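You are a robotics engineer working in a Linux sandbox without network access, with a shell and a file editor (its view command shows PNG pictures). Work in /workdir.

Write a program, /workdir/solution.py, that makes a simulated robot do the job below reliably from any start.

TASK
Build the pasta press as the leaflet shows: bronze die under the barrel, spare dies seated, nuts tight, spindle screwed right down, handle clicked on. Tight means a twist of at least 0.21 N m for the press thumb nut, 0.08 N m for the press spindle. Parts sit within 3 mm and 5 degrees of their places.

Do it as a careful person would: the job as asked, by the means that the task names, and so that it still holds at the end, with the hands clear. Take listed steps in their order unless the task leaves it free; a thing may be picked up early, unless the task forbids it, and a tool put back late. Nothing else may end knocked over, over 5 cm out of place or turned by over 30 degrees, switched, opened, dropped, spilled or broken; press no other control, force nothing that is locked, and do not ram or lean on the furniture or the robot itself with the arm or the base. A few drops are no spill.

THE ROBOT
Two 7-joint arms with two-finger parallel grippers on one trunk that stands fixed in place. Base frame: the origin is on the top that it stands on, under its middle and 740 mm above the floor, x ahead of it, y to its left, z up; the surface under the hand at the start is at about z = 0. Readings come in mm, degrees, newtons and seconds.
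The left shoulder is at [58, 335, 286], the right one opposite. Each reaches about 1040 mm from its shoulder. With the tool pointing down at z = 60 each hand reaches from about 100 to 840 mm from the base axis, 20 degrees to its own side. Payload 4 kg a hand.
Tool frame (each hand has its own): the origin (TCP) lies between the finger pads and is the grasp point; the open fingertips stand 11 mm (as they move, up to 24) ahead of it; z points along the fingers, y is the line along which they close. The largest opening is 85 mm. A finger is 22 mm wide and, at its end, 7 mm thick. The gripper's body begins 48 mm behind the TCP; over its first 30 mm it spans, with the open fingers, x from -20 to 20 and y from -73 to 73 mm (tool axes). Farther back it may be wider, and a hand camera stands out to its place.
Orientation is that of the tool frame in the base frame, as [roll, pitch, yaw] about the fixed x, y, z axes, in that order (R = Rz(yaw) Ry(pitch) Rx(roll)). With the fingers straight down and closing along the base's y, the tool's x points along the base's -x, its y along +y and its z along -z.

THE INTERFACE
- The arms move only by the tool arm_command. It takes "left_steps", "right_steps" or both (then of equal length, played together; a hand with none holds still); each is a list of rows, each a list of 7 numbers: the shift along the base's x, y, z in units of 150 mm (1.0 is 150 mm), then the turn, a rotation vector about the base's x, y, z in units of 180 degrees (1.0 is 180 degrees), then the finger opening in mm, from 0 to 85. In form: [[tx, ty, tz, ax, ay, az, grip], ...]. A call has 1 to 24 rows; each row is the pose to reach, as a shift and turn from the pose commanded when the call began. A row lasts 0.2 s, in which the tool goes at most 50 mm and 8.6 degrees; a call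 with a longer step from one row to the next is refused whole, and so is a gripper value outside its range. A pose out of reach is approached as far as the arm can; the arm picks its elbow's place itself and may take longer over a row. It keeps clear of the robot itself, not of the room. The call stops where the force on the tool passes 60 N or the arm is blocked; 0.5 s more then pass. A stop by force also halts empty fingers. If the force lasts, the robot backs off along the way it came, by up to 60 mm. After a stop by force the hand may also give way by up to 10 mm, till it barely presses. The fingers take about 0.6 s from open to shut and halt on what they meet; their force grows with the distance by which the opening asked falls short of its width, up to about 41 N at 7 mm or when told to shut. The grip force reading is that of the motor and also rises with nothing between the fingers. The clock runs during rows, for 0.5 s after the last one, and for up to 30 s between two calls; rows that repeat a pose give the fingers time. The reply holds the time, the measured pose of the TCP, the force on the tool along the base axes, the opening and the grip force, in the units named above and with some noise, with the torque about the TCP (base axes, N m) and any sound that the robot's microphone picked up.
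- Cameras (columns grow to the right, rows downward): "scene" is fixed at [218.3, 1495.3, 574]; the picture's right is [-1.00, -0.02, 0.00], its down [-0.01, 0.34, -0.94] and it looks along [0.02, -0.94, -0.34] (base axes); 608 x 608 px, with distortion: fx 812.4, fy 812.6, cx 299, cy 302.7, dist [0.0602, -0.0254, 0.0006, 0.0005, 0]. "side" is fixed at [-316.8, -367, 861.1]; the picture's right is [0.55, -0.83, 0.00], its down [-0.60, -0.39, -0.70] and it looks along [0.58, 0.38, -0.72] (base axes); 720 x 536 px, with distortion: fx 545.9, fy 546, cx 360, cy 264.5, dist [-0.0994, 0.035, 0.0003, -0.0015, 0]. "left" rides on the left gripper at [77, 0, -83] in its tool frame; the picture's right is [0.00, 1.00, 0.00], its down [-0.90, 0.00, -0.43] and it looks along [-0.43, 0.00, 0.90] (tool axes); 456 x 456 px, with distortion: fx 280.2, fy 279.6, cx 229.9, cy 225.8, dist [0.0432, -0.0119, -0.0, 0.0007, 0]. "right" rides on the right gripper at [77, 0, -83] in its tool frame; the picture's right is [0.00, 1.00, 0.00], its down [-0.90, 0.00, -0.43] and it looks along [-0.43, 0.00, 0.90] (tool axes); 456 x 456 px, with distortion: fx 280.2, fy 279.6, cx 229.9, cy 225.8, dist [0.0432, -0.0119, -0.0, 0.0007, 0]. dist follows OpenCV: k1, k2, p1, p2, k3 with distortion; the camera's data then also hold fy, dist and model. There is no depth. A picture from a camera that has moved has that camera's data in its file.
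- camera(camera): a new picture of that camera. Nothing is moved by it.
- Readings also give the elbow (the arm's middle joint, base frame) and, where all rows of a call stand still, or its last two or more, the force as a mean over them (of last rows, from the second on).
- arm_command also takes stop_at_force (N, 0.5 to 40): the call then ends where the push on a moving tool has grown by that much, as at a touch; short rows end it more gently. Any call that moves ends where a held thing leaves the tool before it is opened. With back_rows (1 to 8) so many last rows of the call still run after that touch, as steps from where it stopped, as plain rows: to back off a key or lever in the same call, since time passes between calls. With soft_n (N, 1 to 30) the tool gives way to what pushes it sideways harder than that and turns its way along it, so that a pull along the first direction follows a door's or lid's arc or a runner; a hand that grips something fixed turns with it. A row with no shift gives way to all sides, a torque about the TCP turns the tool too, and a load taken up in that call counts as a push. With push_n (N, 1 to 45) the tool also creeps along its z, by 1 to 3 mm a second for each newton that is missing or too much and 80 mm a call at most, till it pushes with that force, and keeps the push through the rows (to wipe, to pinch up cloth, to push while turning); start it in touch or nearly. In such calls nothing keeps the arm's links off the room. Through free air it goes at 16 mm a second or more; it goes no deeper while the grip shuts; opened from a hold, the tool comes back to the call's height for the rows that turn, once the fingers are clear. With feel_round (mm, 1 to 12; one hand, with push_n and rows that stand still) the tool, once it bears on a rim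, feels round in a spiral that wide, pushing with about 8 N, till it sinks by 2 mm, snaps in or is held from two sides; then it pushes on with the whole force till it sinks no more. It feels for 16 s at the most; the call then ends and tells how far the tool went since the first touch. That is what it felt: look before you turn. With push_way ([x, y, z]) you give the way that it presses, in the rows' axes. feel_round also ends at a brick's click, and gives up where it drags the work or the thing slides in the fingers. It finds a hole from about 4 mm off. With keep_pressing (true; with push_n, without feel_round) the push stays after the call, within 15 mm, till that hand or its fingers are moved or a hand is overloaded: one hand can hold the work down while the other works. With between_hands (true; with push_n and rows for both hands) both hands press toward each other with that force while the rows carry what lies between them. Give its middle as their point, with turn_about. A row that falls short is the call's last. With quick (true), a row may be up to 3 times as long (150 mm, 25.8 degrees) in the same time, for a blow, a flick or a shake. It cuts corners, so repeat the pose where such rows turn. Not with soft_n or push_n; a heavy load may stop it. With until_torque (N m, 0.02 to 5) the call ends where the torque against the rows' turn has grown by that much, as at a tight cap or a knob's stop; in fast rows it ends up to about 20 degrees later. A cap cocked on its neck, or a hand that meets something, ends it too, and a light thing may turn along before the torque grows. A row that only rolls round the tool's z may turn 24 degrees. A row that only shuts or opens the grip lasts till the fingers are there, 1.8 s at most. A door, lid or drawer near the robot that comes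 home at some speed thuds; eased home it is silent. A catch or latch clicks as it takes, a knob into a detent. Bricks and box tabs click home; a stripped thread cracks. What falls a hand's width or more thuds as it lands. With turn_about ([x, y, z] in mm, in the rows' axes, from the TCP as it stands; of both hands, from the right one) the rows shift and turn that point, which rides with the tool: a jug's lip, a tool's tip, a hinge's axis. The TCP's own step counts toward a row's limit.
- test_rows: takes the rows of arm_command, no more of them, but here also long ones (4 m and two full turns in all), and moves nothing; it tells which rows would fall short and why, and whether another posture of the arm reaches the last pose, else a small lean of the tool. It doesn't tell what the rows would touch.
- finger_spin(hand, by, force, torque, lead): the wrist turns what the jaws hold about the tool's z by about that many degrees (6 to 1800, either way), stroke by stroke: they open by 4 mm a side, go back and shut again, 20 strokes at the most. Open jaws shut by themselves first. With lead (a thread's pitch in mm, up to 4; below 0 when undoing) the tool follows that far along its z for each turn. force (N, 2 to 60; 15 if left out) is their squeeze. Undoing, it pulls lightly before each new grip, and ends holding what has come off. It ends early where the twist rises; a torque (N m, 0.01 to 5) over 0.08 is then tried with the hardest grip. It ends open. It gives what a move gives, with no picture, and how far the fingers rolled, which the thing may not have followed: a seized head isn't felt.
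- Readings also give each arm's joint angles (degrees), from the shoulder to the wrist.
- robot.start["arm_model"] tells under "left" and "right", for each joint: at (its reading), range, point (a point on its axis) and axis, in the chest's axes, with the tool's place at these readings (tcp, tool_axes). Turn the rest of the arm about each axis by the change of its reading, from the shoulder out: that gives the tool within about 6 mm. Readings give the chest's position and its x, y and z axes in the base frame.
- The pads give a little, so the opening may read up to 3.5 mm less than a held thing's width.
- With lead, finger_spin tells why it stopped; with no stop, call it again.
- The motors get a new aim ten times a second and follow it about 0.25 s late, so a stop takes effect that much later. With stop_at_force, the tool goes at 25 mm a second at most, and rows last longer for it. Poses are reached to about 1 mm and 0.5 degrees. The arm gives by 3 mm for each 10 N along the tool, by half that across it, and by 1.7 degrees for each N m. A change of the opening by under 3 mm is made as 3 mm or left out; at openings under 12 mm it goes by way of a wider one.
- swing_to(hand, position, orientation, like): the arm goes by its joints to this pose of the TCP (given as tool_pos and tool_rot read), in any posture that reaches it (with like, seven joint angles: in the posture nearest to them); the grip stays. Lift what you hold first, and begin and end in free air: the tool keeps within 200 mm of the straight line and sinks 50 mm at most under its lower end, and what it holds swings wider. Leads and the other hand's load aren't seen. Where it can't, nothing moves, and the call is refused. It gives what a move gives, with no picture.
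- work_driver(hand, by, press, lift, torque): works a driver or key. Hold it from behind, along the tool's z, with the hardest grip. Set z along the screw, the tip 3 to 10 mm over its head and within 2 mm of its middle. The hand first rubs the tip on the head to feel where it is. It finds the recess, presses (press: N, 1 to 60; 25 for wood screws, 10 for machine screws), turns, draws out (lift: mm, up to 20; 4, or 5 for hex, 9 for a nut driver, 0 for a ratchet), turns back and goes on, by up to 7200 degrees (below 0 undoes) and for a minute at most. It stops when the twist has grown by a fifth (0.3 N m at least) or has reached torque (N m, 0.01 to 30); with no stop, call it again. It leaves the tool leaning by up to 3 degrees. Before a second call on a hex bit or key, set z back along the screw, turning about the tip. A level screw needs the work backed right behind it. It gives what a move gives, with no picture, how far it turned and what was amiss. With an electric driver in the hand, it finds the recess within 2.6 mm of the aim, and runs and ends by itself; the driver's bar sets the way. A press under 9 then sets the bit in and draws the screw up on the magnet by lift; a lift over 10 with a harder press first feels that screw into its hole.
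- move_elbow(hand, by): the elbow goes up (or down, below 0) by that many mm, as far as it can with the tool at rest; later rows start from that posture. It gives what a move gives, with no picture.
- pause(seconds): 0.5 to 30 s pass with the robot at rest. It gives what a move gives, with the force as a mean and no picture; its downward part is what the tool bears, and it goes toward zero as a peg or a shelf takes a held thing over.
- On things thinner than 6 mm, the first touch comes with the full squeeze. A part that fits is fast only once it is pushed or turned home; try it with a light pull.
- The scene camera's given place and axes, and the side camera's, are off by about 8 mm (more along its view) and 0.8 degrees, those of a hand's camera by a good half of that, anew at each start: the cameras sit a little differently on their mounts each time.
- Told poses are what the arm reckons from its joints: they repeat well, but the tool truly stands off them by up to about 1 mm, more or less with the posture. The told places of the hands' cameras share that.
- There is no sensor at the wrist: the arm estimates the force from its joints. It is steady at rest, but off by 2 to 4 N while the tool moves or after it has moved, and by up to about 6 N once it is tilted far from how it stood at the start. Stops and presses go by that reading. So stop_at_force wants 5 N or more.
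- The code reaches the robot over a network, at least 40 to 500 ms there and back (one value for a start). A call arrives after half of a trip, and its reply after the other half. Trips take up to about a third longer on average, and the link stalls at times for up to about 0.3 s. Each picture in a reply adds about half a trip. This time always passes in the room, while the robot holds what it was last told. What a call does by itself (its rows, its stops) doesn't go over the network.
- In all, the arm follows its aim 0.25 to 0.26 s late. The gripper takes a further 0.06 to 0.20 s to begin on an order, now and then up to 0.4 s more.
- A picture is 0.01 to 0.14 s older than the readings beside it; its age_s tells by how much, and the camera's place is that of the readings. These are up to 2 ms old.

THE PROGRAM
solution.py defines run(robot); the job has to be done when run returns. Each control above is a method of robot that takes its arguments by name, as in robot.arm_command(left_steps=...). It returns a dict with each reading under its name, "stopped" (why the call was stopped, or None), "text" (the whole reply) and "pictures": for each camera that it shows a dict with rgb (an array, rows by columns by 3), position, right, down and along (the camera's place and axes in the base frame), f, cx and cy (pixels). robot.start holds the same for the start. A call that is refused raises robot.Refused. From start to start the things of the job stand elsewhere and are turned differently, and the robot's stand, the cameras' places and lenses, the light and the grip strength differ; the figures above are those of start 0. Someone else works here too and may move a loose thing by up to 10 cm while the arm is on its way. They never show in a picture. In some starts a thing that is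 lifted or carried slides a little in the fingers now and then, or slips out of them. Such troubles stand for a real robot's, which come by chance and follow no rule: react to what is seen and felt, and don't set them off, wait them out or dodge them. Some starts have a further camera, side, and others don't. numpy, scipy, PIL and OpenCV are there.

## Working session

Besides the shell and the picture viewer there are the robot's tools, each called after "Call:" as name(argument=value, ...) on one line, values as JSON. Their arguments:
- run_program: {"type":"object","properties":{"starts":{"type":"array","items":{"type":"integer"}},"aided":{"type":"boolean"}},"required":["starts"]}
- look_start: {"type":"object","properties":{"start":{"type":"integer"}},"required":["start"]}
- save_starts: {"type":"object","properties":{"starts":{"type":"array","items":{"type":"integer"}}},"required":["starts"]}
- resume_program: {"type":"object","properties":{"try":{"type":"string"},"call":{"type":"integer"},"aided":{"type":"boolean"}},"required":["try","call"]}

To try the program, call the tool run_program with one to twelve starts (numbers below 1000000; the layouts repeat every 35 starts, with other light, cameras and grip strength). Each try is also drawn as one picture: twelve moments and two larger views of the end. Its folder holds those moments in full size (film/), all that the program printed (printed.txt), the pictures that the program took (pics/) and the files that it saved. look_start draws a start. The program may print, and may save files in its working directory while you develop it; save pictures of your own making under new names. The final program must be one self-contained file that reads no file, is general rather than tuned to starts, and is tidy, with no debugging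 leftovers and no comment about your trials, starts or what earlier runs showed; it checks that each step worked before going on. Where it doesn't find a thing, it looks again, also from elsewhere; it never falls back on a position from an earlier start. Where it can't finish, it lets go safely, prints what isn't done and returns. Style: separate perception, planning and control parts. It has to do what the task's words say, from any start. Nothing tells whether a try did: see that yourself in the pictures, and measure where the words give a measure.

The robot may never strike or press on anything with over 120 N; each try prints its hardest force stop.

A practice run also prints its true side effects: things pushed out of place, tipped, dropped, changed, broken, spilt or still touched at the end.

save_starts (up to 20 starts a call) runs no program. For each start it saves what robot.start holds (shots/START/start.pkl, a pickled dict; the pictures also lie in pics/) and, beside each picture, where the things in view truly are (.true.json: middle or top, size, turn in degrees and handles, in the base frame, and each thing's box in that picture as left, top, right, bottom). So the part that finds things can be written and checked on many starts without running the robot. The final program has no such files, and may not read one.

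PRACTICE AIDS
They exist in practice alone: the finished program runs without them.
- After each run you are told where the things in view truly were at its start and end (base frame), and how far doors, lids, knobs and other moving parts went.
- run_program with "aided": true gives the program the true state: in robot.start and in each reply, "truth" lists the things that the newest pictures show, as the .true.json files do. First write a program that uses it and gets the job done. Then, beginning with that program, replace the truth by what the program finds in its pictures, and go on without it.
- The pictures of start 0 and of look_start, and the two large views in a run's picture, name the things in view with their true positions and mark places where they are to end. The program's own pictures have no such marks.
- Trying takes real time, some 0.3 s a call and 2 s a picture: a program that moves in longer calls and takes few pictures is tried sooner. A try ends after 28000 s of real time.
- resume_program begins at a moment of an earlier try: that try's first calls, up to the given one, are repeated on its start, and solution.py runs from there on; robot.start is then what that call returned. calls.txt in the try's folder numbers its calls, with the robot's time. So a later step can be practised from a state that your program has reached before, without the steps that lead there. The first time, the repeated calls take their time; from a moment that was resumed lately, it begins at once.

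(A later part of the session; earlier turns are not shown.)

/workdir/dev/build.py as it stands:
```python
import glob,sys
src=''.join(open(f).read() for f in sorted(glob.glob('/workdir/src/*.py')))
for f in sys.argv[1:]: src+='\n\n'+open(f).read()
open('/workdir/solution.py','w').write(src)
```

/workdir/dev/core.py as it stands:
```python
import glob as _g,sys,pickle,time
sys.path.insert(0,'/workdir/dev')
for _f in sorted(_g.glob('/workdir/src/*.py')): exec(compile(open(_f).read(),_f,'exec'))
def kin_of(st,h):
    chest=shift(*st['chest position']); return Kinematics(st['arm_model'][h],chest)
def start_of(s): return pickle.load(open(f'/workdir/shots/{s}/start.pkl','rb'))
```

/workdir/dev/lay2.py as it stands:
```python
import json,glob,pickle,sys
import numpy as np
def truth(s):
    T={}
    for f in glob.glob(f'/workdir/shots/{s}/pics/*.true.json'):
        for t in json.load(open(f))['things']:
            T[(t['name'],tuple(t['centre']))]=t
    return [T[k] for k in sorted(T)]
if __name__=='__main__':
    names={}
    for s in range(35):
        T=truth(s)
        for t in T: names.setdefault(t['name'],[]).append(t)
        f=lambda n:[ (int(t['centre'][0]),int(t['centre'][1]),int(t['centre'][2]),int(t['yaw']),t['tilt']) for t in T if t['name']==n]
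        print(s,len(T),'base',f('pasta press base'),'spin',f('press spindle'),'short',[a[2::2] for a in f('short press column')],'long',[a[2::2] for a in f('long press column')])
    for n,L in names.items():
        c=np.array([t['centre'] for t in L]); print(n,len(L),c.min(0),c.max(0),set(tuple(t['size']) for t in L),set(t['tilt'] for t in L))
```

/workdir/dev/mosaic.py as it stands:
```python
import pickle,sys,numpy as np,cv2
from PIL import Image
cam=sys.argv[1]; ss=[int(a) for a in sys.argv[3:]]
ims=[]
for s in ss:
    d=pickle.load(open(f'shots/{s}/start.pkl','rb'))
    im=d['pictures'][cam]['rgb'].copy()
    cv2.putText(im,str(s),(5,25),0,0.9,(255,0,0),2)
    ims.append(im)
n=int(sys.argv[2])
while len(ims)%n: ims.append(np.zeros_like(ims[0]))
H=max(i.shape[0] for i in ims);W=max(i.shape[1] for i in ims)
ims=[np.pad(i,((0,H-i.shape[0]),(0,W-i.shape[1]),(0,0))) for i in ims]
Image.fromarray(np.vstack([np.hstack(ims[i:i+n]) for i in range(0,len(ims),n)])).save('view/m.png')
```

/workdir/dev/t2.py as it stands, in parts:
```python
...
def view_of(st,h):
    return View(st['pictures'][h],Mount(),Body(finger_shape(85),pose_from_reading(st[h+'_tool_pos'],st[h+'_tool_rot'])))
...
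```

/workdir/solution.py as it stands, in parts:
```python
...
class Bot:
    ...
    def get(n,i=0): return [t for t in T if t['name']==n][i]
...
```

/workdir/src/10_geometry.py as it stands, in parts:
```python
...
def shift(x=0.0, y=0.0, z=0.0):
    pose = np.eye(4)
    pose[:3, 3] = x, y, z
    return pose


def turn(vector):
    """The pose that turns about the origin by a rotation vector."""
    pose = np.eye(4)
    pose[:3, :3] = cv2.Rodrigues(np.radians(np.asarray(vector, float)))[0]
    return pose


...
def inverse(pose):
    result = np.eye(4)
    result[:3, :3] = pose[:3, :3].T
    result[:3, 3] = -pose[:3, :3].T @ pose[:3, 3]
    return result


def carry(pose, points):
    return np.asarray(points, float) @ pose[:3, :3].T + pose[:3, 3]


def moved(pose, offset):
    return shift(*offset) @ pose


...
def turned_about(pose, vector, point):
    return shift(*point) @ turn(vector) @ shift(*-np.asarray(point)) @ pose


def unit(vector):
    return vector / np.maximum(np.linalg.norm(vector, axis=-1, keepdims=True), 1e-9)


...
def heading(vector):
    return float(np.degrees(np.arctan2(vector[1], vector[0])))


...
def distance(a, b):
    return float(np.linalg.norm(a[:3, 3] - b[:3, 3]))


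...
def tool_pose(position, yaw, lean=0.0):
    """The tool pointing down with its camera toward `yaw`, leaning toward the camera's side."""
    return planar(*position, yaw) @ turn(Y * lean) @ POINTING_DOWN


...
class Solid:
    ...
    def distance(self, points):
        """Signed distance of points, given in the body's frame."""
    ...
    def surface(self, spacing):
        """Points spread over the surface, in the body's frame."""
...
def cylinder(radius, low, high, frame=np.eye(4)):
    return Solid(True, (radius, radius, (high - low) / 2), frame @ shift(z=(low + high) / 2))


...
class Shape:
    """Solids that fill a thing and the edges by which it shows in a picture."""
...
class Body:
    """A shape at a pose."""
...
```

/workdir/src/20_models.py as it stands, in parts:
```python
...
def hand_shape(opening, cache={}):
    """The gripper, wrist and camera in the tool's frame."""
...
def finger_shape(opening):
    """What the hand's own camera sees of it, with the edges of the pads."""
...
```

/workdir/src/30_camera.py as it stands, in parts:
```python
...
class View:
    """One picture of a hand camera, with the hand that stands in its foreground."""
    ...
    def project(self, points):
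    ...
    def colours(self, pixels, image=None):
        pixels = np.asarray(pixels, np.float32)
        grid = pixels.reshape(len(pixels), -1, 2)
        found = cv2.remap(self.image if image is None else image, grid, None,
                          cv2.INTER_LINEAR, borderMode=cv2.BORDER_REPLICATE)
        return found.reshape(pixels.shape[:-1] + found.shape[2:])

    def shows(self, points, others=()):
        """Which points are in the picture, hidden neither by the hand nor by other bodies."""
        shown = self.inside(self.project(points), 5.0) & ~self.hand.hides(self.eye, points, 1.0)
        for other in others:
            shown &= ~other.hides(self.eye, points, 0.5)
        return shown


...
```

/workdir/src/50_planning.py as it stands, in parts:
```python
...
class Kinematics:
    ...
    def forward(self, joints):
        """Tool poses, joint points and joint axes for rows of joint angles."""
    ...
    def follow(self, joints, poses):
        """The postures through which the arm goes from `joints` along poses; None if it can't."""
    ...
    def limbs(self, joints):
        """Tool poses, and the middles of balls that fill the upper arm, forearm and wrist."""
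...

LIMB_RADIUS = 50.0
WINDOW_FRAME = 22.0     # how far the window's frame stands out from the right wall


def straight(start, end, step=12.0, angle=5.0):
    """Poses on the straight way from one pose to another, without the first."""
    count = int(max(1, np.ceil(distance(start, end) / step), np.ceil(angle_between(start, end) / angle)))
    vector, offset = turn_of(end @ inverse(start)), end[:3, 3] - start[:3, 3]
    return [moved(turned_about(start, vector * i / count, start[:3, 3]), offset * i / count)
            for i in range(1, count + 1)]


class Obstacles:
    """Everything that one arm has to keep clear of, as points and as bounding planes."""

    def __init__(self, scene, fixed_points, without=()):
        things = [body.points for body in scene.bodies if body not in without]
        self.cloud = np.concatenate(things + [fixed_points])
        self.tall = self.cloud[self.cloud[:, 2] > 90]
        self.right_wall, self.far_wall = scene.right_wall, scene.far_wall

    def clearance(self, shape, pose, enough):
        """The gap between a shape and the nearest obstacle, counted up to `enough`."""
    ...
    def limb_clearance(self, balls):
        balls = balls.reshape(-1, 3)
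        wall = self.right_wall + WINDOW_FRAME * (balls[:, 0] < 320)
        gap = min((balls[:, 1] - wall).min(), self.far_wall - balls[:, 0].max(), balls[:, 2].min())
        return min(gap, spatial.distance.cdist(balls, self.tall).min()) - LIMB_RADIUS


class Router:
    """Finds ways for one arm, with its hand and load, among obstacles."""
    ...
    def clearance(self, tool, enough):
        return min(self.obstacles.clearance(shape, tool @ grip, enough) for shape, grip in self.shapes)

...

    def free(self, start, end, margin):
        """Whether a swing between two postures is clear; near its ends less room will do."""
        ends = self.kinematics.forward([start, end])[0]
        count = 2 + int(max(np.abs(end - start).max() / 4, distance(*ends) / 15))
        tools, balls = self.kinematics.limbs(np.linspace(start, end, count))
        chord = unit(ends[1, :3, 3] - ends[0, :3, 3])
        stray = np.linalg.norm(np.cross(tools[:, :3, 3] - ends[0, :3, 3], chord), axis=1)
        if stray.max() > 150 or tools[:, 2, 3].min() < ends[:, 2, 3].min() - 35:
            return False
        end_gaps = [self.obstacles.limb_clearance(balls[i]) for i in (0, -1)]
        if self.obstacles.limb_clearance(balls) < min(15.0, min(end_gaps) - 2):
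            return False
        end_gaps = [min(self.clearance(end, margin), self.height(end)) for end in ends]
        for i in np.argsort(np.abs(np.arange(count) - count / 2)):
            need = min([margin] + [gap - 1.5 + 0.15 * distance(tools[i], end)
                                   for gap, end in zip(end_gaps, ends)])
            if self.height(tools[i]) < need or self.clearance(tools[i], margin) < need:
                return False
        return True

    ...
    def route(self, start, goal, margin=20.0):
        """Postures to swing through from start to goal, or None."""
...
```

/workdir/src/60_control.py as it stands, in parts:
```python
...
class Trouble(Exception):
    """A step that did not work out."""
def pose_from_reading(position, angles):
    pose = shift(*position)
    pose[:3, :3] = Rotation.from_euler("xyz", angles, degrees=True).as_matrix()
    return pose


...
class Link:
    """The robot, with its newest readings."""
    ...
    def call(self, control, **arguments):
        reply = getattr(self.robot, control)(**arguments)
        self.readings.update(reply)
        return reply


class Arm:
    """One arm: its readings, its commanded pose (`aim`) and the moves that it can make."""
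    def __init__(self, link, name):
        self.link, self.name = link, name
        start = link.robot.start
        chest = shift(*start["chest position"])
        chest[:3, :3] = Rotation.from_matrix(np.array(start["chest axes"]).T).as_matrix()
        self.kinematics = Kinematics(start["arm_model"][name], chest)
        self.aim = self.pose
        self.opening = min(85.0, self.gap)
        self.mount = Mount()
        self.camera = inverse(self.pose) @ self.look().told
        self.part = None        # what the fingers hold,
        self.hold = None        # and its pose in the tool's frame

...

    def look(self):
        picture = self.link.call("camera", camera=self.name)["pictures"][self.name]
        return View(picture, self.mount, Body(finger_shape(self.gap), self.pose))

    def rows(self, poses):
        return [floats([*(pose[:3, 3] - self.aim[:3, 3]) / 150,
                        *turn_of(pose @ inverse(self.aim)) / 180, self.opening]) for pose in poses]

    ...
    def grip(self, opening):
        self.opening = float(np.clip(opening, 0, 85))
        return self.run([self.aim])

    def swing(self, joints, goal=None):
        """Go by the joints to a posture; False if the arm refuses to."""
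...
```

View /workdir/view/a.png

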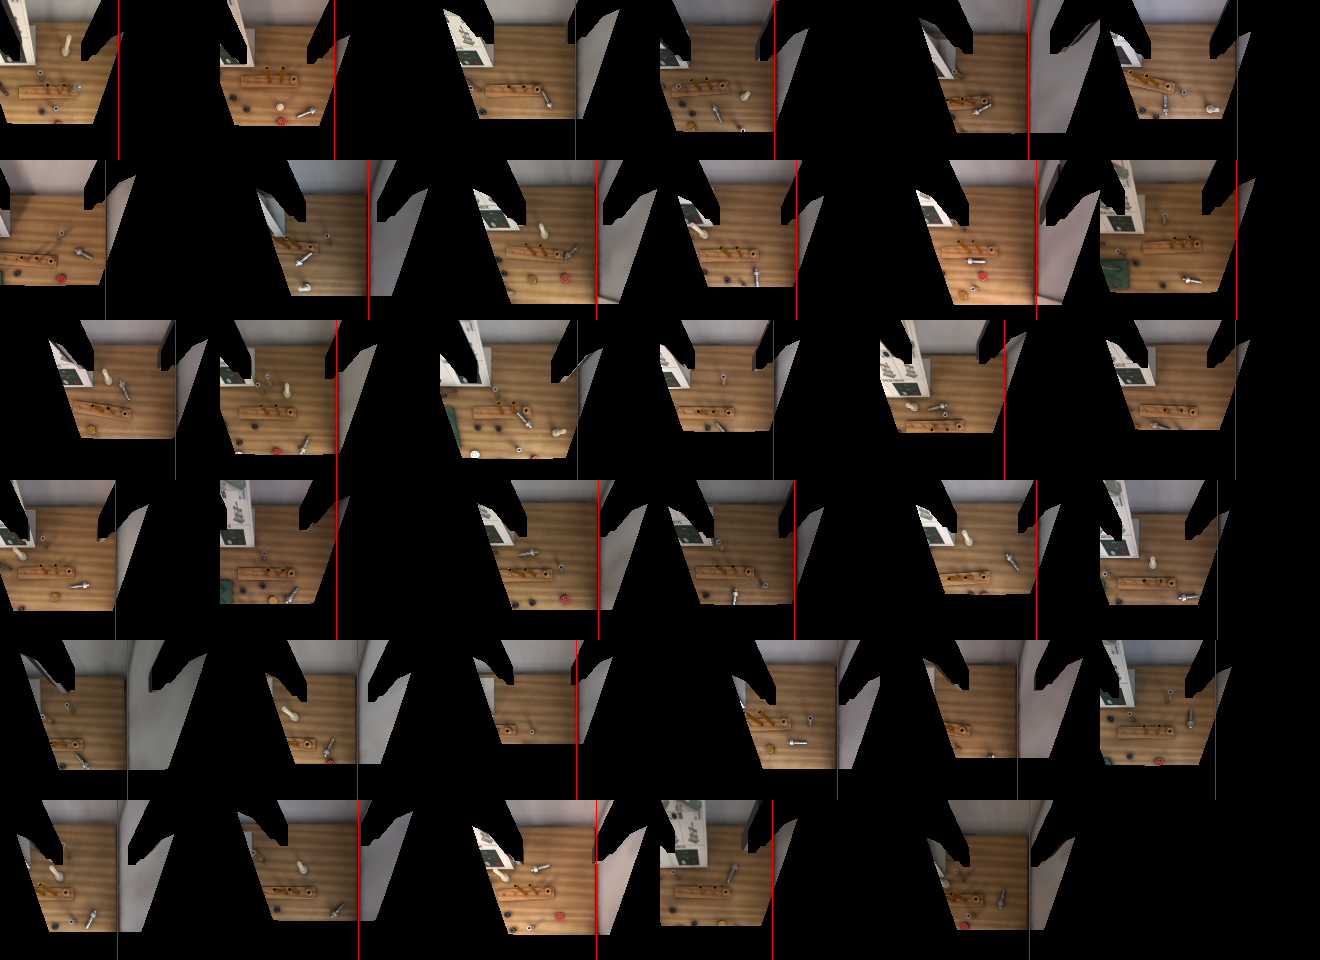

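```bash
cd /workdir; cat > src/40_scene.py <<'E'


# ======================================================================================
# Perception: the table and what stands on it
# ======================================================================================

def level_grid(xs, ys, z):
    return np.stack(np.meshgrid(xs, ys, [float(z)], indexing="ij"), axis=-1)[:, :, 0]


def warmth(colours):
    return np.log((colours[..., 0] + 4) / (colours[..., 2] + 4))


def table_edges(views):
    """Where the wooden top ends on the right and on the far side."""
    xs, ys = np.arange(150.0, 950.0, 5.0), np.arange(-1100.0, 400.0, 5.0)
    grid = level_grid(xs, ys, 0)
    seen, wood = np.zeros((2,) + grid.shape[:2])
    for view in views:
        shown = view.shows(grid.reshape(-1, 3)).reshape(seen.shape)
        warm = warmth(view.colours(view.project(grid)))
        seen += shown
        wood += shown & (warm > np.percentile(warm[shown], 85) - 0.4)
    near = xs < 700
    right = ys[wood[near].sum(axis=0) > np.maximum(0.5 * seen[near].sum(axis=0), 3)].min()
    inside = ys > right
    far = xs[wood[:, inside].sum(axis=1) > np.maximum(0.2 * seen[:, inside].sum(axis=1), 3)].max()
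    return right, far


class Scene:
    """What is known of the room."""

    def __init__(self):
        self.right_wall, self.far_wall = None, None
        self.parts = []
        self.furniture = []

    @property
    def bodies(self):
        return self.parts + self.furniture
E
python3 - <<'E'
import re
p='/workdir/src/50_planning.py'
s=open(p).read()
s=s.replace('''    def __init__(self, scene, fixed_points, without=()):
        things = [body.points for body in scene.bodies if body not in without]
        self.cloud = np.concatenate(things + [fixed_points])
        self.tall = self.cloud[self.cloud[:, 2] > 90]
''','''    def __init__(self, scene, robot_points, own_foot, without=()):
        others = np.concatenate([body.points for body in scene.bodies if body not in without]
                                + [robot_points])
        self.cloud = np.concatenate([others, own_foot])
        self.tall = others[others[:, 2] > 90]
''')
open(p,'w').write(s)
E
cat > src/65_crew.py <<'E'


BALL = unit(np.array([point for point in itertools.product((-1, 0, 1), repeat=3) if any(point)], float))
TRUNK = np.concatenate([cylinder(42, 0, 70).surface(12), box((-110, 55), (-35, 35), (70, 110)).surface(12),
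                        cylinder(26, 0, 700, shift(z=90) @ turn(Y * -20)).surface(20)])


class Crew:
    """Both arms, and their ways through the scene."""

    def __init__(self, robot, scene):
        self.link, self.scene = Link(robot), scene
        self.arms = self.left, self.right = Arm(self.link, "left"), Arm(self.link, "right")

    def other(self, arm):
        return self.left if arm is self.right else self.right

    def obstacles(self, arm, without=(), other_joints=None):
        other = self.other(arm)
        (tool,), (balls,) = other.kinematics.limbs(other.joints if other_joints is None else other_joints)
        points = [TRUNK, other.foot, (balls[:, None] + LIMB_RADIUS * BALL).reshape(-1, 3),
                  carry(tool, hand_shape(other.gap).points[::4])]
        if other.part:
            points.append(carry(tool @ other.hold, other.part.shape.points))
        return Obstacles(self.scene, np.concatenate(points), arm.foot,
                         (*without, arm.part, other.part))

    def router(self, arm):
        load = (arm.part.shape, arm.hold) if arm.part else None
        return Router(arm.kinematics, self.obstacles(arm), arm.gap, load)

    def travel(self, arm, goals, room=10.0):
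        """Swing to the first of the tool poses that has room and a clear way; returns its index."""
        router, tries = self.router(arm), 0
        for index, posture in router.stances(goals, room):
            way = router.route(arm.joints, posture)
            if way and all(arm.swing(joints) for joints in way[:-1]) and arm.swing(posture, goals[index]):
                return index
            tries += 1
            if tries == 4:
                break
        raise Trouble(f"the {arm.name} arm finds no way")

    def rest_poses(self, arm):
        """Poses tucked in beside the arm's own foot, the most outward first."""
        side = 1 if arm is self.left else -1
        return [tool_pose([*carry(turn(Z * side * angle), X * 230)[:2] + arm.kinematics.shoulder[:2], 330],
                          side * angle) for angle in range(60, -41, -10)]

    def rest(self, arm):
        self.travel(arm, self.rest_poses(arm), room=30.0)
E
python3 - <<'E'
p='/workdir/src/50_planning.py'
s=open(p).read()
s=s.replace('''    def free(self, start, end, margin):''','''    def stances(self, tools, room):
        """For each tool pose with so much room: its index and a posture that reaches it."""
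        twists = [self.kinematics.postures(tools, twist) for twist in TWISTS]
        for index, tool in enumerate(tools):
            postures = [option[index] for option in twists if not np.isnan(option[index, 0])]
            if postures and self.clearance(tool, room) >= room:
                for posture in postures:
                    if self.obstacles.limb_clearance(self.kinematics.limbs(posture)[1]) > 15:
                        yield index, posture
                        break

    def free(self, start, end, margin):''')
s=s.replace('''LIMB_RADIUS = 50.0
''','''LIMB_RADIUS = 50.0
TWISTS = (0.0, -25.0, 25.0, -50.0, 50.0)
''')
s=s.replace('''def straight(''','''def viewpoint(camera, target, distance_, yaw, lean):
    """The tool pose from which its camera has the target in the clear part of its picture."""
    sight = carry(camera, unit(np.array([0, -0.25, 1])) * distance_)
    return tool_pose(target, yaw, lean) @ shift(*-sight)


def straight(''')
open(p,'w').write(s)
p='/workdir/src/60_control.py'
s=open(p).read()
s=s.replace('''        self.aim = self.pose
        self.opening = min''','''        self.foot = cylinder(48, 0, 340, shift(*self.kinematics.points[0, :2])).surface(12)
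        self.aim = self.pose
        self.opening = min''')
s=s.replace('''        self.camera = inverse(self.pose) @ self.look().told
''','''        self.first_view = self.view_of(start["pictures"][name])
        self.camera = inverse(self.pose) @ self.first_view.told
''')
s=s.replace('''    def look(self):
        picture = self.link.call("camera", camera=self.name)["pictures"][self.name]
        return View(picture, self.mount, Body(finger_shape(self.gap), self.pose))
''','''    def view_of(self, picture):
        return View(picture, self.mount, Body(finger_shape(self.gap), self.pose))

    def look(self):
        return self.view_of(self.link.call("camera", camera=self.name)["pictures"][self.name])
''')
open(p,'w').write(s)
E
cat > dev/fake.py <<'E'
# a kinematic stand-in for the robot, for dry runs of planning code
class Fake:
    class Refused(Exception): pass
    def __init__(s,n):
        s.start=start_of(n); s.r=dict(s.start); s.k={h:kin_of(s.start,h) for h in('left','right')}; s.log=[]
    def set(s,h,j):
        T=s.k[h].forward(j)[0][0]
        s.r[h+'_tool_pos']=T[:3,3]; s.r[h+'_tool_rot']=Rotation.from_matrix(T[:3,:3]).as_euler('xyz',degrees=True); s.r[h+'_joint angles']=np.array(j)
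    def swing_to(s,hand,position,orientation,like):
        s.log.append(('swing',hand,np.round(position),np.round(like))); s.set(hand,like); return dict(s.r)
    def camera(s,camera): return dict(s.r)
    def pause(s,seconds): return dict(s.r)
    def arm_command(s,left_steps=None,right_steps=None,**o):
        for h,rows in(('left',left_steps),('right',right_steps)):
            if rows:
                T=pose_from_reading(s.r[h+'_tool_pos'],s.r[h+'_tool_rot'])
                P=[moved(turned_about(T,np.array(r[3:6])*180,T[:3,3]),np.array(r[:3])*150) for r in rows]
                path=s.k[h].follow(s.r[h+'_joint angles'],P)
                if path is None: print('FAKE: falls short',h)
                else: s.set(h,path[-1])
                s.r[h+'_finger_gap']=rows[-1][6]
        return dict(s.r)
E
cat > dev/run_survey.py <<'E'
import pickle, time
LOG=[]
def snap(crew,arm,tag):
    crew.link.call('pause',seconds=0.5)
    r=crew.link.call('camera',camera=arm.name)
    LOG.append(dict(tag=tag,hand=arm.name,picture=r['pictures'][arm.name],readings={k:v for k,v in crew.link.readings.items() if k not in('pictures','text','truth','arm_model')},truth=r.get('truth')))

def run(robot, truth0=None):
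    scene=Scene(); crew=Crew(robot,scene)
    right,far=table_edges([a.first_view for a in crew.arms])
    scene.right_wall,scene.far_wall=right-10,far
    scene.furniture=[Body(Shape([box((0,760),(-800,800),(215,235))]),np.eye(4))]
    scene.furniture[0].shape.points=box((120,760),(-800,800),(234,235)).surface(25)
    tr=truth0 or robot.start['truth']
    base=[t for t in tr if t['name']=='pasta press base'][0]
    try:
        for arm in crew.arms:
            if arm is crew.left: crew.rest(crew.right)
            lanes=[right+1030,right+760] if arm is crew.left else [right+490,right+220]
            spots=[(490,lanes[0]),(190,lanes[0]),(190,lanes[1]),(490,lanes[1])]
            for x,y in spots:
                out=heading(np.array([x,y])-arm.kinematics.shoulder[:2])
                opts=sorted(itertools.product((0,-30,30,-60,60,-90,90),(0,12,-12,24,36)),key=lambda o:abs(o[0])+2*abs(o[1]))
                goals=[viewpoint(arm.camera,(x,y,0),420,yaw,lean) for yaw,lean in opts]
                t=time.process_time()
                i=crew.travel(arm,goals,25)
                print(arm.name,(x,y),opts[i],np.round(arm.joints),round(distance(arm.pose,goals[i]),1),round(time.process_time()-t,2),crew.link.readings['time_s'])
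                snap(crew,arm,'survey')
            out=heading(np.array(base['centre'][:2])-arm.kinematics.shoulder[:2])
            for yaw in(-135,-45,45,135):
                opts=sorted(itertools.product((0,-15,15),(0,10,-10,-20,20)),key=lambda o:abs(o[0])+2*abs(o[1]))
                goals=[viewpoint(arm.camera,(*base['centre'][:2],0),380,out+yaw+d,lean) for d,lean in opts]
                i=crew.travel(arm,goals,15)
                print(arm.name,'cal',yaw,opts[i],np.round(arm.joints),round(distance(arm.pose,goals[i]),1),crew.link.readings['time_s'])
                arm.grip({-135:85,-45:55,45:25,135:85}[yaw])
                snap(crew,arm,'cal')
            crew.rest(arm)
    finally:
        if not truth0: pickle.dump(dict(log=LOG,start=robot.start),open('log.pkl','wb'))
E
cat > dev/dry.py <<'E'
exec(open('/workdir/dev/core.py').read()); exec(open('/workdir/dev/fake.py').read()); exec(open('/workdir/dev/run_survey.py').read())
from lay2 import truth
for s in map(int,sys.argv[1:]):
    f=Fake(s); print('START',s)
    try: run(f,truth(s))
    except Trouble as e: print('TROUBLE',e)
    print(len(f.log),'swings')
E
python3 dev/dry.py 0 6 24 12
```

```text
START 0
left (490, np.float64(540.0)) (0, 0) [-26.  24.   0.  72.   0.  84.  26.] 0.0 0.03 0.0
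left (190, np.float64(540.0)) (0, 0) [-58.  -8.   0. 110.   0.  78.  58.] 0.0 0.03 0.0
left (190, np.float64(270.0)) (0, 0) [ 23. -23.   0. 119.   0.  84. -23.] 0.0 0.03 0.0
left (490, np.float64(270.0)) (0, 0) [ 8. 18.  0. 81.  0. 81. -8.] 0.0 0.03 0.0
left cal -135 (0, 0) [ 23.  -8.   0. 117.   0.  71. 137.] 0.0 0.0
left cal -45 (0, 0) [ 23.  -8.   0. 117.   0.  71.  47.] 0.0 0.0
left cal 45 (0, 0) [ 23.  -8.   0. 118.   0.  71. -44.] 0.0 0.0
left cal 135 (0, 0) [  24.   -8.    0.  117.    0.   71. -134.] 0.0 0.0
right (490, np.float64(0.0)) (0, 0) [ 37.  33.   0.  56.  -0.  91. -37.] 0.0 0.03 0.0
right (190, np.float64(0.0)) (0, 0) [ 68.   7.   0.  95.  -0.  78. -68.] 0.0 0.03 0.0
right (190, np.float64(-270.0)) (0, 0) [ 24. -23.   0. 119.  -0.  84. -24.] 0.0 0.03 0.0
right (490, np.float64(-270.0)) (0, 0) [ 8. 18.  0. 81. -0. 81. -8.] 0.0 0.03 0.0
right cal -135 (0, 0) [  69.   44.    0.   43.   -0.   93. -135.] 0.0 0.0
right cal -45 (0, 0) [ 69.  44.   0.  44.  -0.  92. -45.] 0.0 0.0
right cal 45 (0, 0) [69. 43.  0. 45. -0. 92. 45.] 0.0 0.0
right cal 135 (0, 0) [ 68.  44.   0.  44.  -0.  92. 136.] 0.0 0.0
20 swings
START 6
left (490, np.float64(605.0)) (0, 0) [-32.  29.   0.  65.  -0.  87.  32.] 0.3 0.1 0.0
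left (190, np.float64(605.0)) (0, 0) [-64.  -0.   0. 103.  -0.  77.  64.] 0.3 0.03 0.0
left (190, np.float64(335.0)) (0, 0) [ -3. -25.   0. 120.  -0.  85.   3.] 0.2 0.03 0.0
left (490, np.float64(335.0)) (0, 0) [-1. 17.  0. 82. -0. 81.  1.] 0.2 0.03 0.0
left cal -135 (0, 0) [ 32.  -4.   0. 114.  -0.  70. 136.] 0.1 0.0
left cal -45 (0, 0) [ 32.  -5.   0. 114.  -0.  70.  46.] 0.1 0.0
left cal 45 (0, 0) [ 33.  -4.   0. 114.  -0.  70. -45.] 0.1 0.0
left cal 135 (0, 0) [  33.   -4.    0.  114.   -0.   70. -135.] 0.1 0.0
right (490, np.float64(65.0)) (0, 0) [ 42.  41.   0.  42.  -0.  97. -42.] 0.2 0.03 0.0
right (190, np.float64(65.0)) (0, 0) [ 71.  15.   0.  85.   0.  80. -71.] 0.1 0.03 0.0
right (190, np.float64(-205.0)) (0, 0) [  2. -20. -25. 115.  -8.  83. -25.] 0.1 0.35 0.0
right (490, np.float64(-205.0)) (0, 0) [ 16.  20.   0.  78.   0.  82. -16.] 0.2 0.03 0.0
right cal -135 (0, 0) [  67.   37.    0.   57.   -0.   86. -135.] 0.1 0.0
right cal -45 (0, 0) [ 67.  36.   0.  58.  -0.  86. -45.] 0.1 0.0
right cal 45 (0, 0) [67. 36.  0. 58. -0. 85. 45.] 0.1 0.0
right cal 135 (0, 0) [ 67.  37.   0.  58.  -0.  86. 135.] 0.1 0.0
21 swings
START 24
left (490, np.float64(495.0)) (0, 0) [-21.  22.   0.  76.  -0.  83.  21.] 0.0 0.03 0.0
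left (190, np.float64(495.0)) (0, 0) [-51. -13.   0. 114.  -0.  79.  51.] 0.0 0.03 0.0
left (190, np.float64(225.0)) (0, 0) [ 37. -19.   0. 118.  -0.  82. -37.] 0.0 0.03 0.0
left (490, np.float64(225.0)) (0, 0) [ 13.  19.   0.  79.  -0.  82. -13.] 0.0 0.03 0.0
left cal -135 (0, 0) [ 49.   4.   0. 106.  -0.  70. 136.] 0.0 0.0
left cal -45 (0, 0) [ 49.   4.   0. 106.  -0.  70.  46.] 0.0 0.0
left cal 45 (0, 0) [ 49.   4.   0. 106.  -0.  70. -44.] 0.0 0.0
left cal 135 (0, 0) [  49.    4.    0.  106.   -0.   70. -134.] 0.0 0.0
right (490, np.float64(-45.0)) (0, 0) [ 33.  30.   0.  63.   0.  88. -33.] 0.0 0.03 0.0
right (190, np.float64(-45.0)) (0, 0) [ 64.   1.   0. 101.   0.  78. -64.] 0.0 0.03 0.0
right (190, np.float64(-315.0)) (0, 0) [  6. -25.   0. 120.   0.  85.  -6.] 0.0 0.03 0.0
right (490, np.float64(-315.0)) (0, 0) [ 2. 17.  0. 81.  0. 81. -2.] 0.0 0.03 0.0
right cal -135 (0, 0) [  63.   23.    0.   81.    0.   76. -134.] 0.0 0.0
right cal -45 (0, 0) [ 63.  22.   0.  82.   0.  76. -45.] 0.0 0.0
right cal 45 (0, 0) [63. 22.  0. 82.  0. 76. 46.] 0.0 0.0
right cal 135 (0, 0) [ 62.  22.   0.  81.   0.  76. 136.] 0.0 0.0
21 swings
START 12
left (490, np.float64(255.0)) (0, 0) [ 10.  18.   0.  80.  -0.  81. -10.] 0.2 0.04 0.0
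left (190, np.float64(255.0)) (0, 0) [ 28. -22.   0. 119.  -0.  83. -28.] 0.1 0.03 0.0
left (190, np.float64(-15.0)) (0, 0) [ 68.   9.   0.  93.  -0.  78. -68.] 0.1 0.03 0.0
left (490, np.float64(-15.0)) (0, 0) [ 38.  35.   0.  53.  -0.  92. -38.] 0.2 0.03 0.0
left cal -135 (0, 0) [ 59.  35.   0.  60.  -0.  84. 136.] 0.1 0.0
left cal -45 (0, 0) [59. 35.  0. 61. -0. 84. 46.] 0.1 0.0
left cal 45 (0, 0) [ 59.  35.   0.  60.  -0.  84. -44.] 0.1 0.0
left cal 135 (0, 0) [  59.   35.    0.   60.   -0.   85. -134.] 0.1 0.0
right (490, np.float64(-285.0)) (0, 0) [ 6. 18.  0. 81.  0. 81. -6.] 0.2 0.03 0.0
right (190, np.float64(-285.0)) (0, 0) [ 18. -24.   0. 119.   0.  84. -18.] 0.1 0.03 0.0
right (190, np.float64(-555.0)) (0, 0) [-59.  -6.   0. 108.   0.  78.  59.] 0.2 0.03 0.0
right (490, np.float64(-555.0)) (0, 0) [-27.  25.   0.  70.   0.  85.  27.] 0.3 0.03 0.0
right cal -135 (0, 0) [  33.    5.    0.  104.    0.   71. -134.] 0.1 0.0
right cal -45 (0, 0) [ 33.   5.   0. 104.   0.  71. -44.] 0.1 0.0
right cal 45 (0, 0) [ 32.   5.   0. 104.   0.  71.  46.] 0.1 0.0
right cal 135 (0, 0) [ 32.   5.   0. 104.   0.  71. 136.] 0.1 0.0
20 swings
```

```bash
cd /workdir; python3 dev/build.py dev/run_survey.py
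```

```text
(no output)
```

Call:
run_program(starts=[6,24], aided=true)

```text
start 6: the program crashed; ended at 86 s after 38 calls; force stops 0; side effects: none; picture: runs/009_start6/film.png
truly, at the start (base frame, mm): pasta press base middle [282.0, 188.0, 110.0], turned -90.0 degrees; catch dish middle [139.0, 232.0, 12.0], turned -96.0 degrees; white die middle [217.0, 25.0, 8.0], turned 51.0 degrees; red die middle [313.0, -201.0, 8.0], turned 133.0 degrees; short press column middle [513.0, -196.0, 31.0], turned 122.0 degrees; long press column middle [405.0, -40.0, 60.0], turned -94.0 degrees; short press column middle [167.0, 123.0, 31.0], turned 48.0 degrees; long press column middle [402.0, -95.0, 60.0], turned -94.0 degrees; die plate middle [138.0, 450.0, 6.0], turned -8.0 degrees; bronze die middle [98.0, -52.0, 8.0], turned 94.0 degrees; press barrel middle [368.0, 589.0, 32.0], turned -15.0 degrees; press piston middle [-1.0, -105.0, 38.0], turned 65.0 degrees; press bridge middle [213.0, 352.0, 11.0], turned -16.0 degrees; press thumb nut middle [338.0, 13.0, 8.0], turned -94.0 degrees; press thumb nut middle [222.0, -81.0, 8.0], turned 146.0 degrees; press spindle middle [434.0, -309.0, 12.0], turned 166.0 degrees
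truly, at the end (base frame, mm): pasta press base middle [282.0, 188.0, 110.0], turned -90.0 degrees; catch dish middle [139.0, 232.0, 12.0], turned -96.0 degrees; white die middle [217.0, 25.0, 8.0], turned 51.0 degrees; red die middle [313.0, -201.0, 8.0], turned 133.0 degrees; short press column middle [513.0, -196.0, 31.0], turned 122.0 degrees; long press column middle [405.0, -40.0, 60.0], turned -94.0 degrees; short press column middle [167.0, 123.0, 31.0], turned 48.0 degrees; long press column middle [402.0, -95.0, 60.0], turned -94.0 degrees; die plate middle [138.0, 450.0, 6.0], turned -8.0 degrees; bronze die middle [98.0, -52.0, 8.0], turned 94.0 degrees; press barrel middle [368.0, 589.0, 32.0], turned -15.0 degrees; press piston middle [-1.0, -105.0, 38.0], turned 65.0 degrees; press bridge middle [213.0, 352.0, 11.0], turned -16.0 degrees; press thumb nut middle [338.0, 13.0, 8.0], turned -94.0 degrees; press thumb nut middle [222.0, -81.0, 8.0], turned 146.0 degrees; press spindle middle [434.0, -309.0, 12.0], turned 166.0 degrees
left (490, np.float64(605.0)) (0, 0) [-33.  29.  -1.  65.   1.  87.  32.] 0.4 0.1 16.4
left (190, np.float64(605.0)) (0, 0) [-56.  -0.   8. 103.   0.  77.  64.] 0.6 0.03 20.2
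left (190, np.float64(335.0)) (0, 0) [ -2. -25.   0. 120.  -0.  84.   3.] 0.6 0.03 25.4
left (490, np.float64(335.0)) (0, 0) [-1. 18.  0. 82. -0. 81.  1.] 0.9 0.03 29.4
left cal -135 (0, 0) [ 30.  -4.  -1. 114.  -0.  70. 136.] 0.6 38.3
left cal -45 (0, 0) [ 25.  -4.  -7. 114.  -1.  70.  47.] 0.7 45.8
left cal 45 (0, 0) [ 26.  -4.  -6. 114.  -0.  70. -44.] 0.8 53.7
left cal 135 (0, 0) [  28.   -4.   -4.  114.   -0.   70. -134.] 0.3 61.6
right (490, np.float64(65.0)) (0, 0) [ 42.  41.   0.  42.  -0.  97. -42.] 0.5 0.03 75.9
right (190, np.float64(65.0)) (0, 0) [ 69.  15.  -2.  85.   1.  80. -71.] 0.4 0.03 79.9
Traceback (most recent call last):
  File "solution.py", line 1052, in run
    i=crew.travel(arm,goals,25)
  File "solution.py", line 1010, in travel
    if way and all(arm.swing(joints) for joints in way[:-1]) and arm.swing(posture, goals[index]):
               ~~~^^^^^^^^^^^^^^^^^^^^^^^^^^^^^^^^^^^^^^^^^^
  File "solution.py", line 1010, in <genexpr>
    if way and all(arm.swing(joints) for joints in way[:-1]) and arm.swing(posture, goals[index]):
                   ~~~~~~~~~^^^^^^^^
  File "solution.py", line 972, in swing
    raise Trouble(f"the {self.name} arm was stopped on its way: {reply['stopped']}")
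<run_path>.Trouble: the right arm was stopped on its way: stopped (right hand): the arm was blocked (upper arm on something outside); the commanded pose is now the measured one

start 24: the program ran to its end; ended at 142 s after 61 calls; force stops 0; side effects: none; picture: runs/009_start24/film.png
truly, at the start (base frame, mm): pasta press base middle [272.0, 84.0, 110.0], turned -86.0 degrees; catch dish middle [513.0, 405.0, 12.0], turned 84.0 degrees; white die middle [202.0, -136.0, 8.0], turned 145.0 degrees; red die middle [150.0, -267.0, 8.0], turned 162.0 degrees; short press column middle [503.0, -168.0, 31.0], turned 112.0 degrees; long press column middle [385.0, -182.0, 60.0], turned -90.0 degrees; short press column middle [552.0, -272.0, 31.0], turned 60.0 degrees; long press column middle [385.0, -237.0, 60.0], turned -90.0 degrees; die plate middle [311.0, 340.0, 6.0], turned -122.0 degrees; bronze die middle [63.0, -169.0, 8.0], turned 22.0 degrees; press barrel middle [309.0, 522.0, 32.0], turned 0.0 degrees; press piston middle [391.0, -5.0, 38.0], turned -89.0 degrees; press bridge middle [93.0, 164.0, 11.0], turned -106.0 degrees; press thumb nut middle [278.0, -61.0, 8.0], turned -150.0 degrees; press thumb nut middle [279.0, -222.0, 8.0], turned -177.0 degrees; press spindle middle [304.0, -319.0, 12.0], turned -38.0 degrees
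truly, at the end (base frame, mm): pasta press base middle [272.0, 84.0, 110.0], turned -86.0 degrees; catch dish middle [513.0, 405.0, 12.0], turned 84.0 degrees; white die middle [202.0, -136.0, 8.0], turned 145.0 degrees; red die middle [150.0, -267.0, 8.0], turned 162.0 degrees; short press column middle [503.0, -168.0, 31.0], turned 112.0 degrees; long press column middle [385.0, -182.0, 60.0], turned -90.0 degrees; short press column middle [552.0, -272.0, 31.0], turned 60.0 degrees; long press column middle [385.0, -237.0, 60.0], turned -90.0 degrees; die plate middle [311.0, 340.0, 6.0], turned -122.0 degrees; bronze die middle [63.0, -169.0, 8.0], turned 22.0 degrees; press barrel middle [309.0, 522.0, 32.0], turned 0.0 degrees; press piston middle [391.0, -5.0, 38.0], turned -89.0 degrees; press bridge middle [93.0, 164.0, 11.0], turned -106.0 degrees; press thumb nut middle [278.0, -61.0, 8.0], turned -150.0 degrees; press thumb nut middle [279.0, -222.0, 8.0], turned -177.0 degrees; press spindle middle [304.0, -319.0, 12.0], turned -38.0 degrees
left (490, np.float64(495.0)) (0, 0) [-20.  22.   2.  76.  -0.  83.  21.] 0.4 0.04 18.0
left (190, np.float64(495.0)) (0, 0) [-52. -13.  -1. 114.  -0.  79.  51.] 0.4 0.03 22.2
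left (190, np.float64(225.0)) (0, 0) [ 35. -19.  -1. 118.  -0.  82. -36.] 0.5 0.03 29.2
left (490, np.float64(225.0)) (0, 0) [ 14.  19.   1.  79.  -0.  82. -13.] 0.7 0.03 33.6
left cal -135 (0, 0) [ 43.   4.  -6. 106.   1.  70. 135.] 0.3 43.7
left cal -45 (0, 0) [ 46.   4.  -3. 106.   0.  70.  46.] 0.6 51.8
left cal 45 (0, 0) [ 49.   4.  -0. 106.   0.  70. -44.] 0.9 60.2
left cal 135 (0, 0) [  51.    4.    2.  106.   -0.   70. -134.] 0.6 68.7
right (490, np.float64(-45.0)) (0, 0) [ 33.  30.  -1.  62.   0.  88. -34.] 1.2 0.03 82.8
right (190, np.float64(-45.0)) (0, 0) [ 59.   1.  -6. 101.   0.  78. -64.] 0.3 0.03 87.0
right (190, np.float64(-315.0)) (0, 0) [  6. -25.  -0. 120.   0.  85.  -6.] 0.3 0.03 92.6
right (490, np.float64(-315.0)) (0, 0) [ 2. 17.  0. 81.  0. 81. -2.] 0.6 0.03 97.0
right cal -135 (0, 0) [  63.   23.    1.   81.   -0.   77. -134.] 0.2 106.2
right cal -45 (0, 0) [ 62.  22.  -2.  81.   1.  76. -46.] 0.6 114.3
right cal 45 (0, 0) [61. 22. -2. 82.  1. 76. 45.] 0.1 122.7
right cal 135 (0, 0) [ 62.  22.  -1.  82.   0.  76. 136.] 0.4 131.0
```

```bash
cd /workdir; ls runs
```

```text
003_start4
004_start0
005_start0
006_start0
007_start0
008_start0
009_start24
009_start6
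```

```bash
cd /workdir; tail -8 runs/009_start6/calls.txt | cut -c1-700; ls runs/009_start6 runs/009_start6/film
```

```text
31 72.0 s swing_to
32 75.9 s swing_to
33 77.0 s pause
34 77.1 s camera
35 79.9 s swing_to
36 81.0 s pause
37 81.1 s camera
38 86.2 s swing_to
runs/009_start6:
calls.txt
film
film.png
log.pkl
pics
printed.txt
solution.py

runs/009_start6/film:
00_0s.png
01_8s.png
02_14s.png
03_25s.png
04_31s.png
05_38s.png
06_46s.png
07_54s.png
08_62s.png
09_77s.png
10_86s.png
11_86s.png
```

View /workdir/runs/009_start6/film.png

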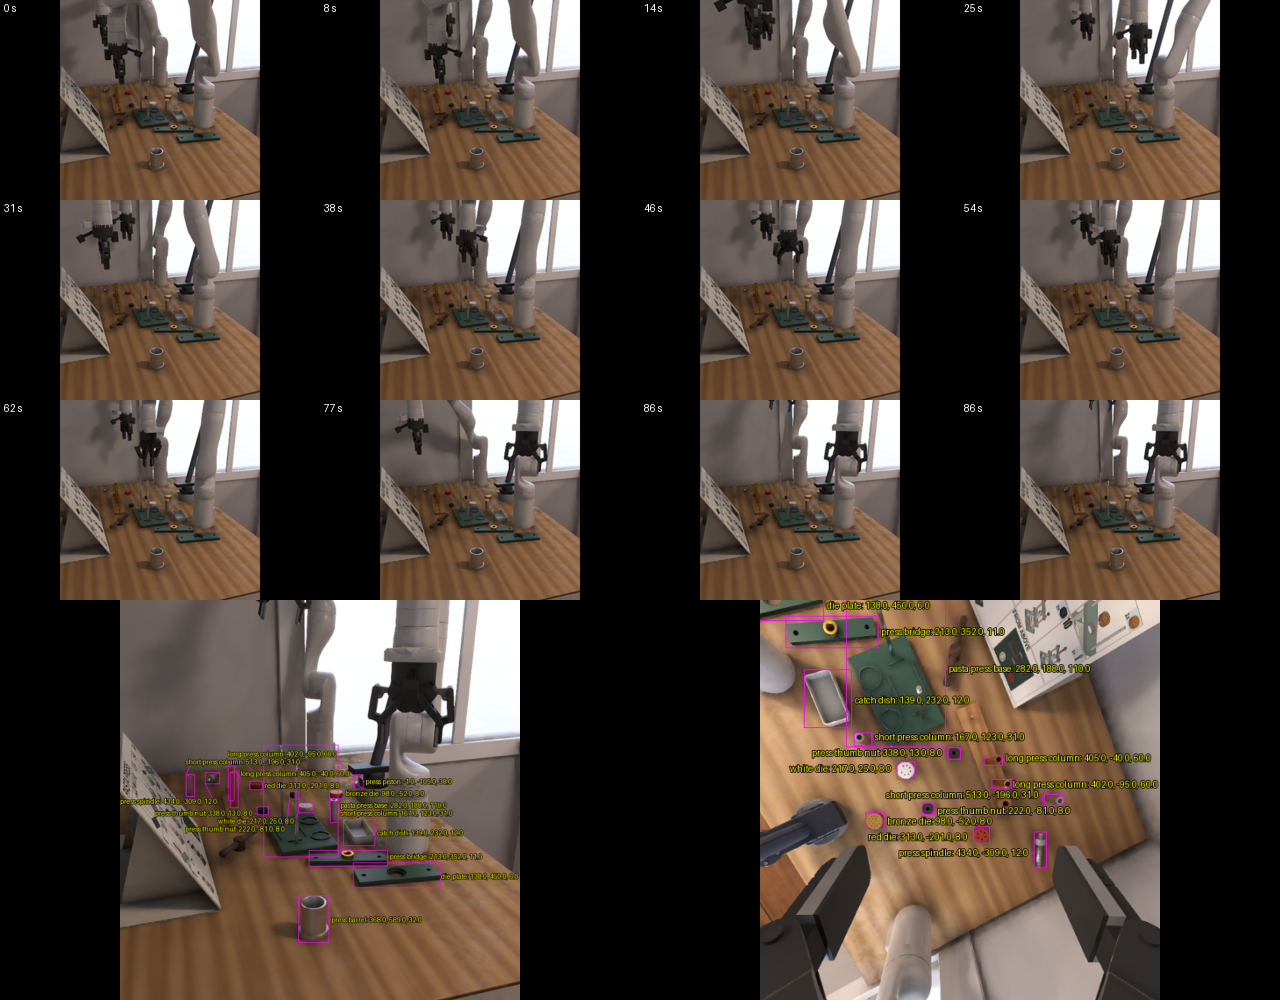

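```bash
cd /workdir; python3 dev/mosaic.py side 3 6 1 3 13 15 33 18 19 23
```

```text
(no output)
```

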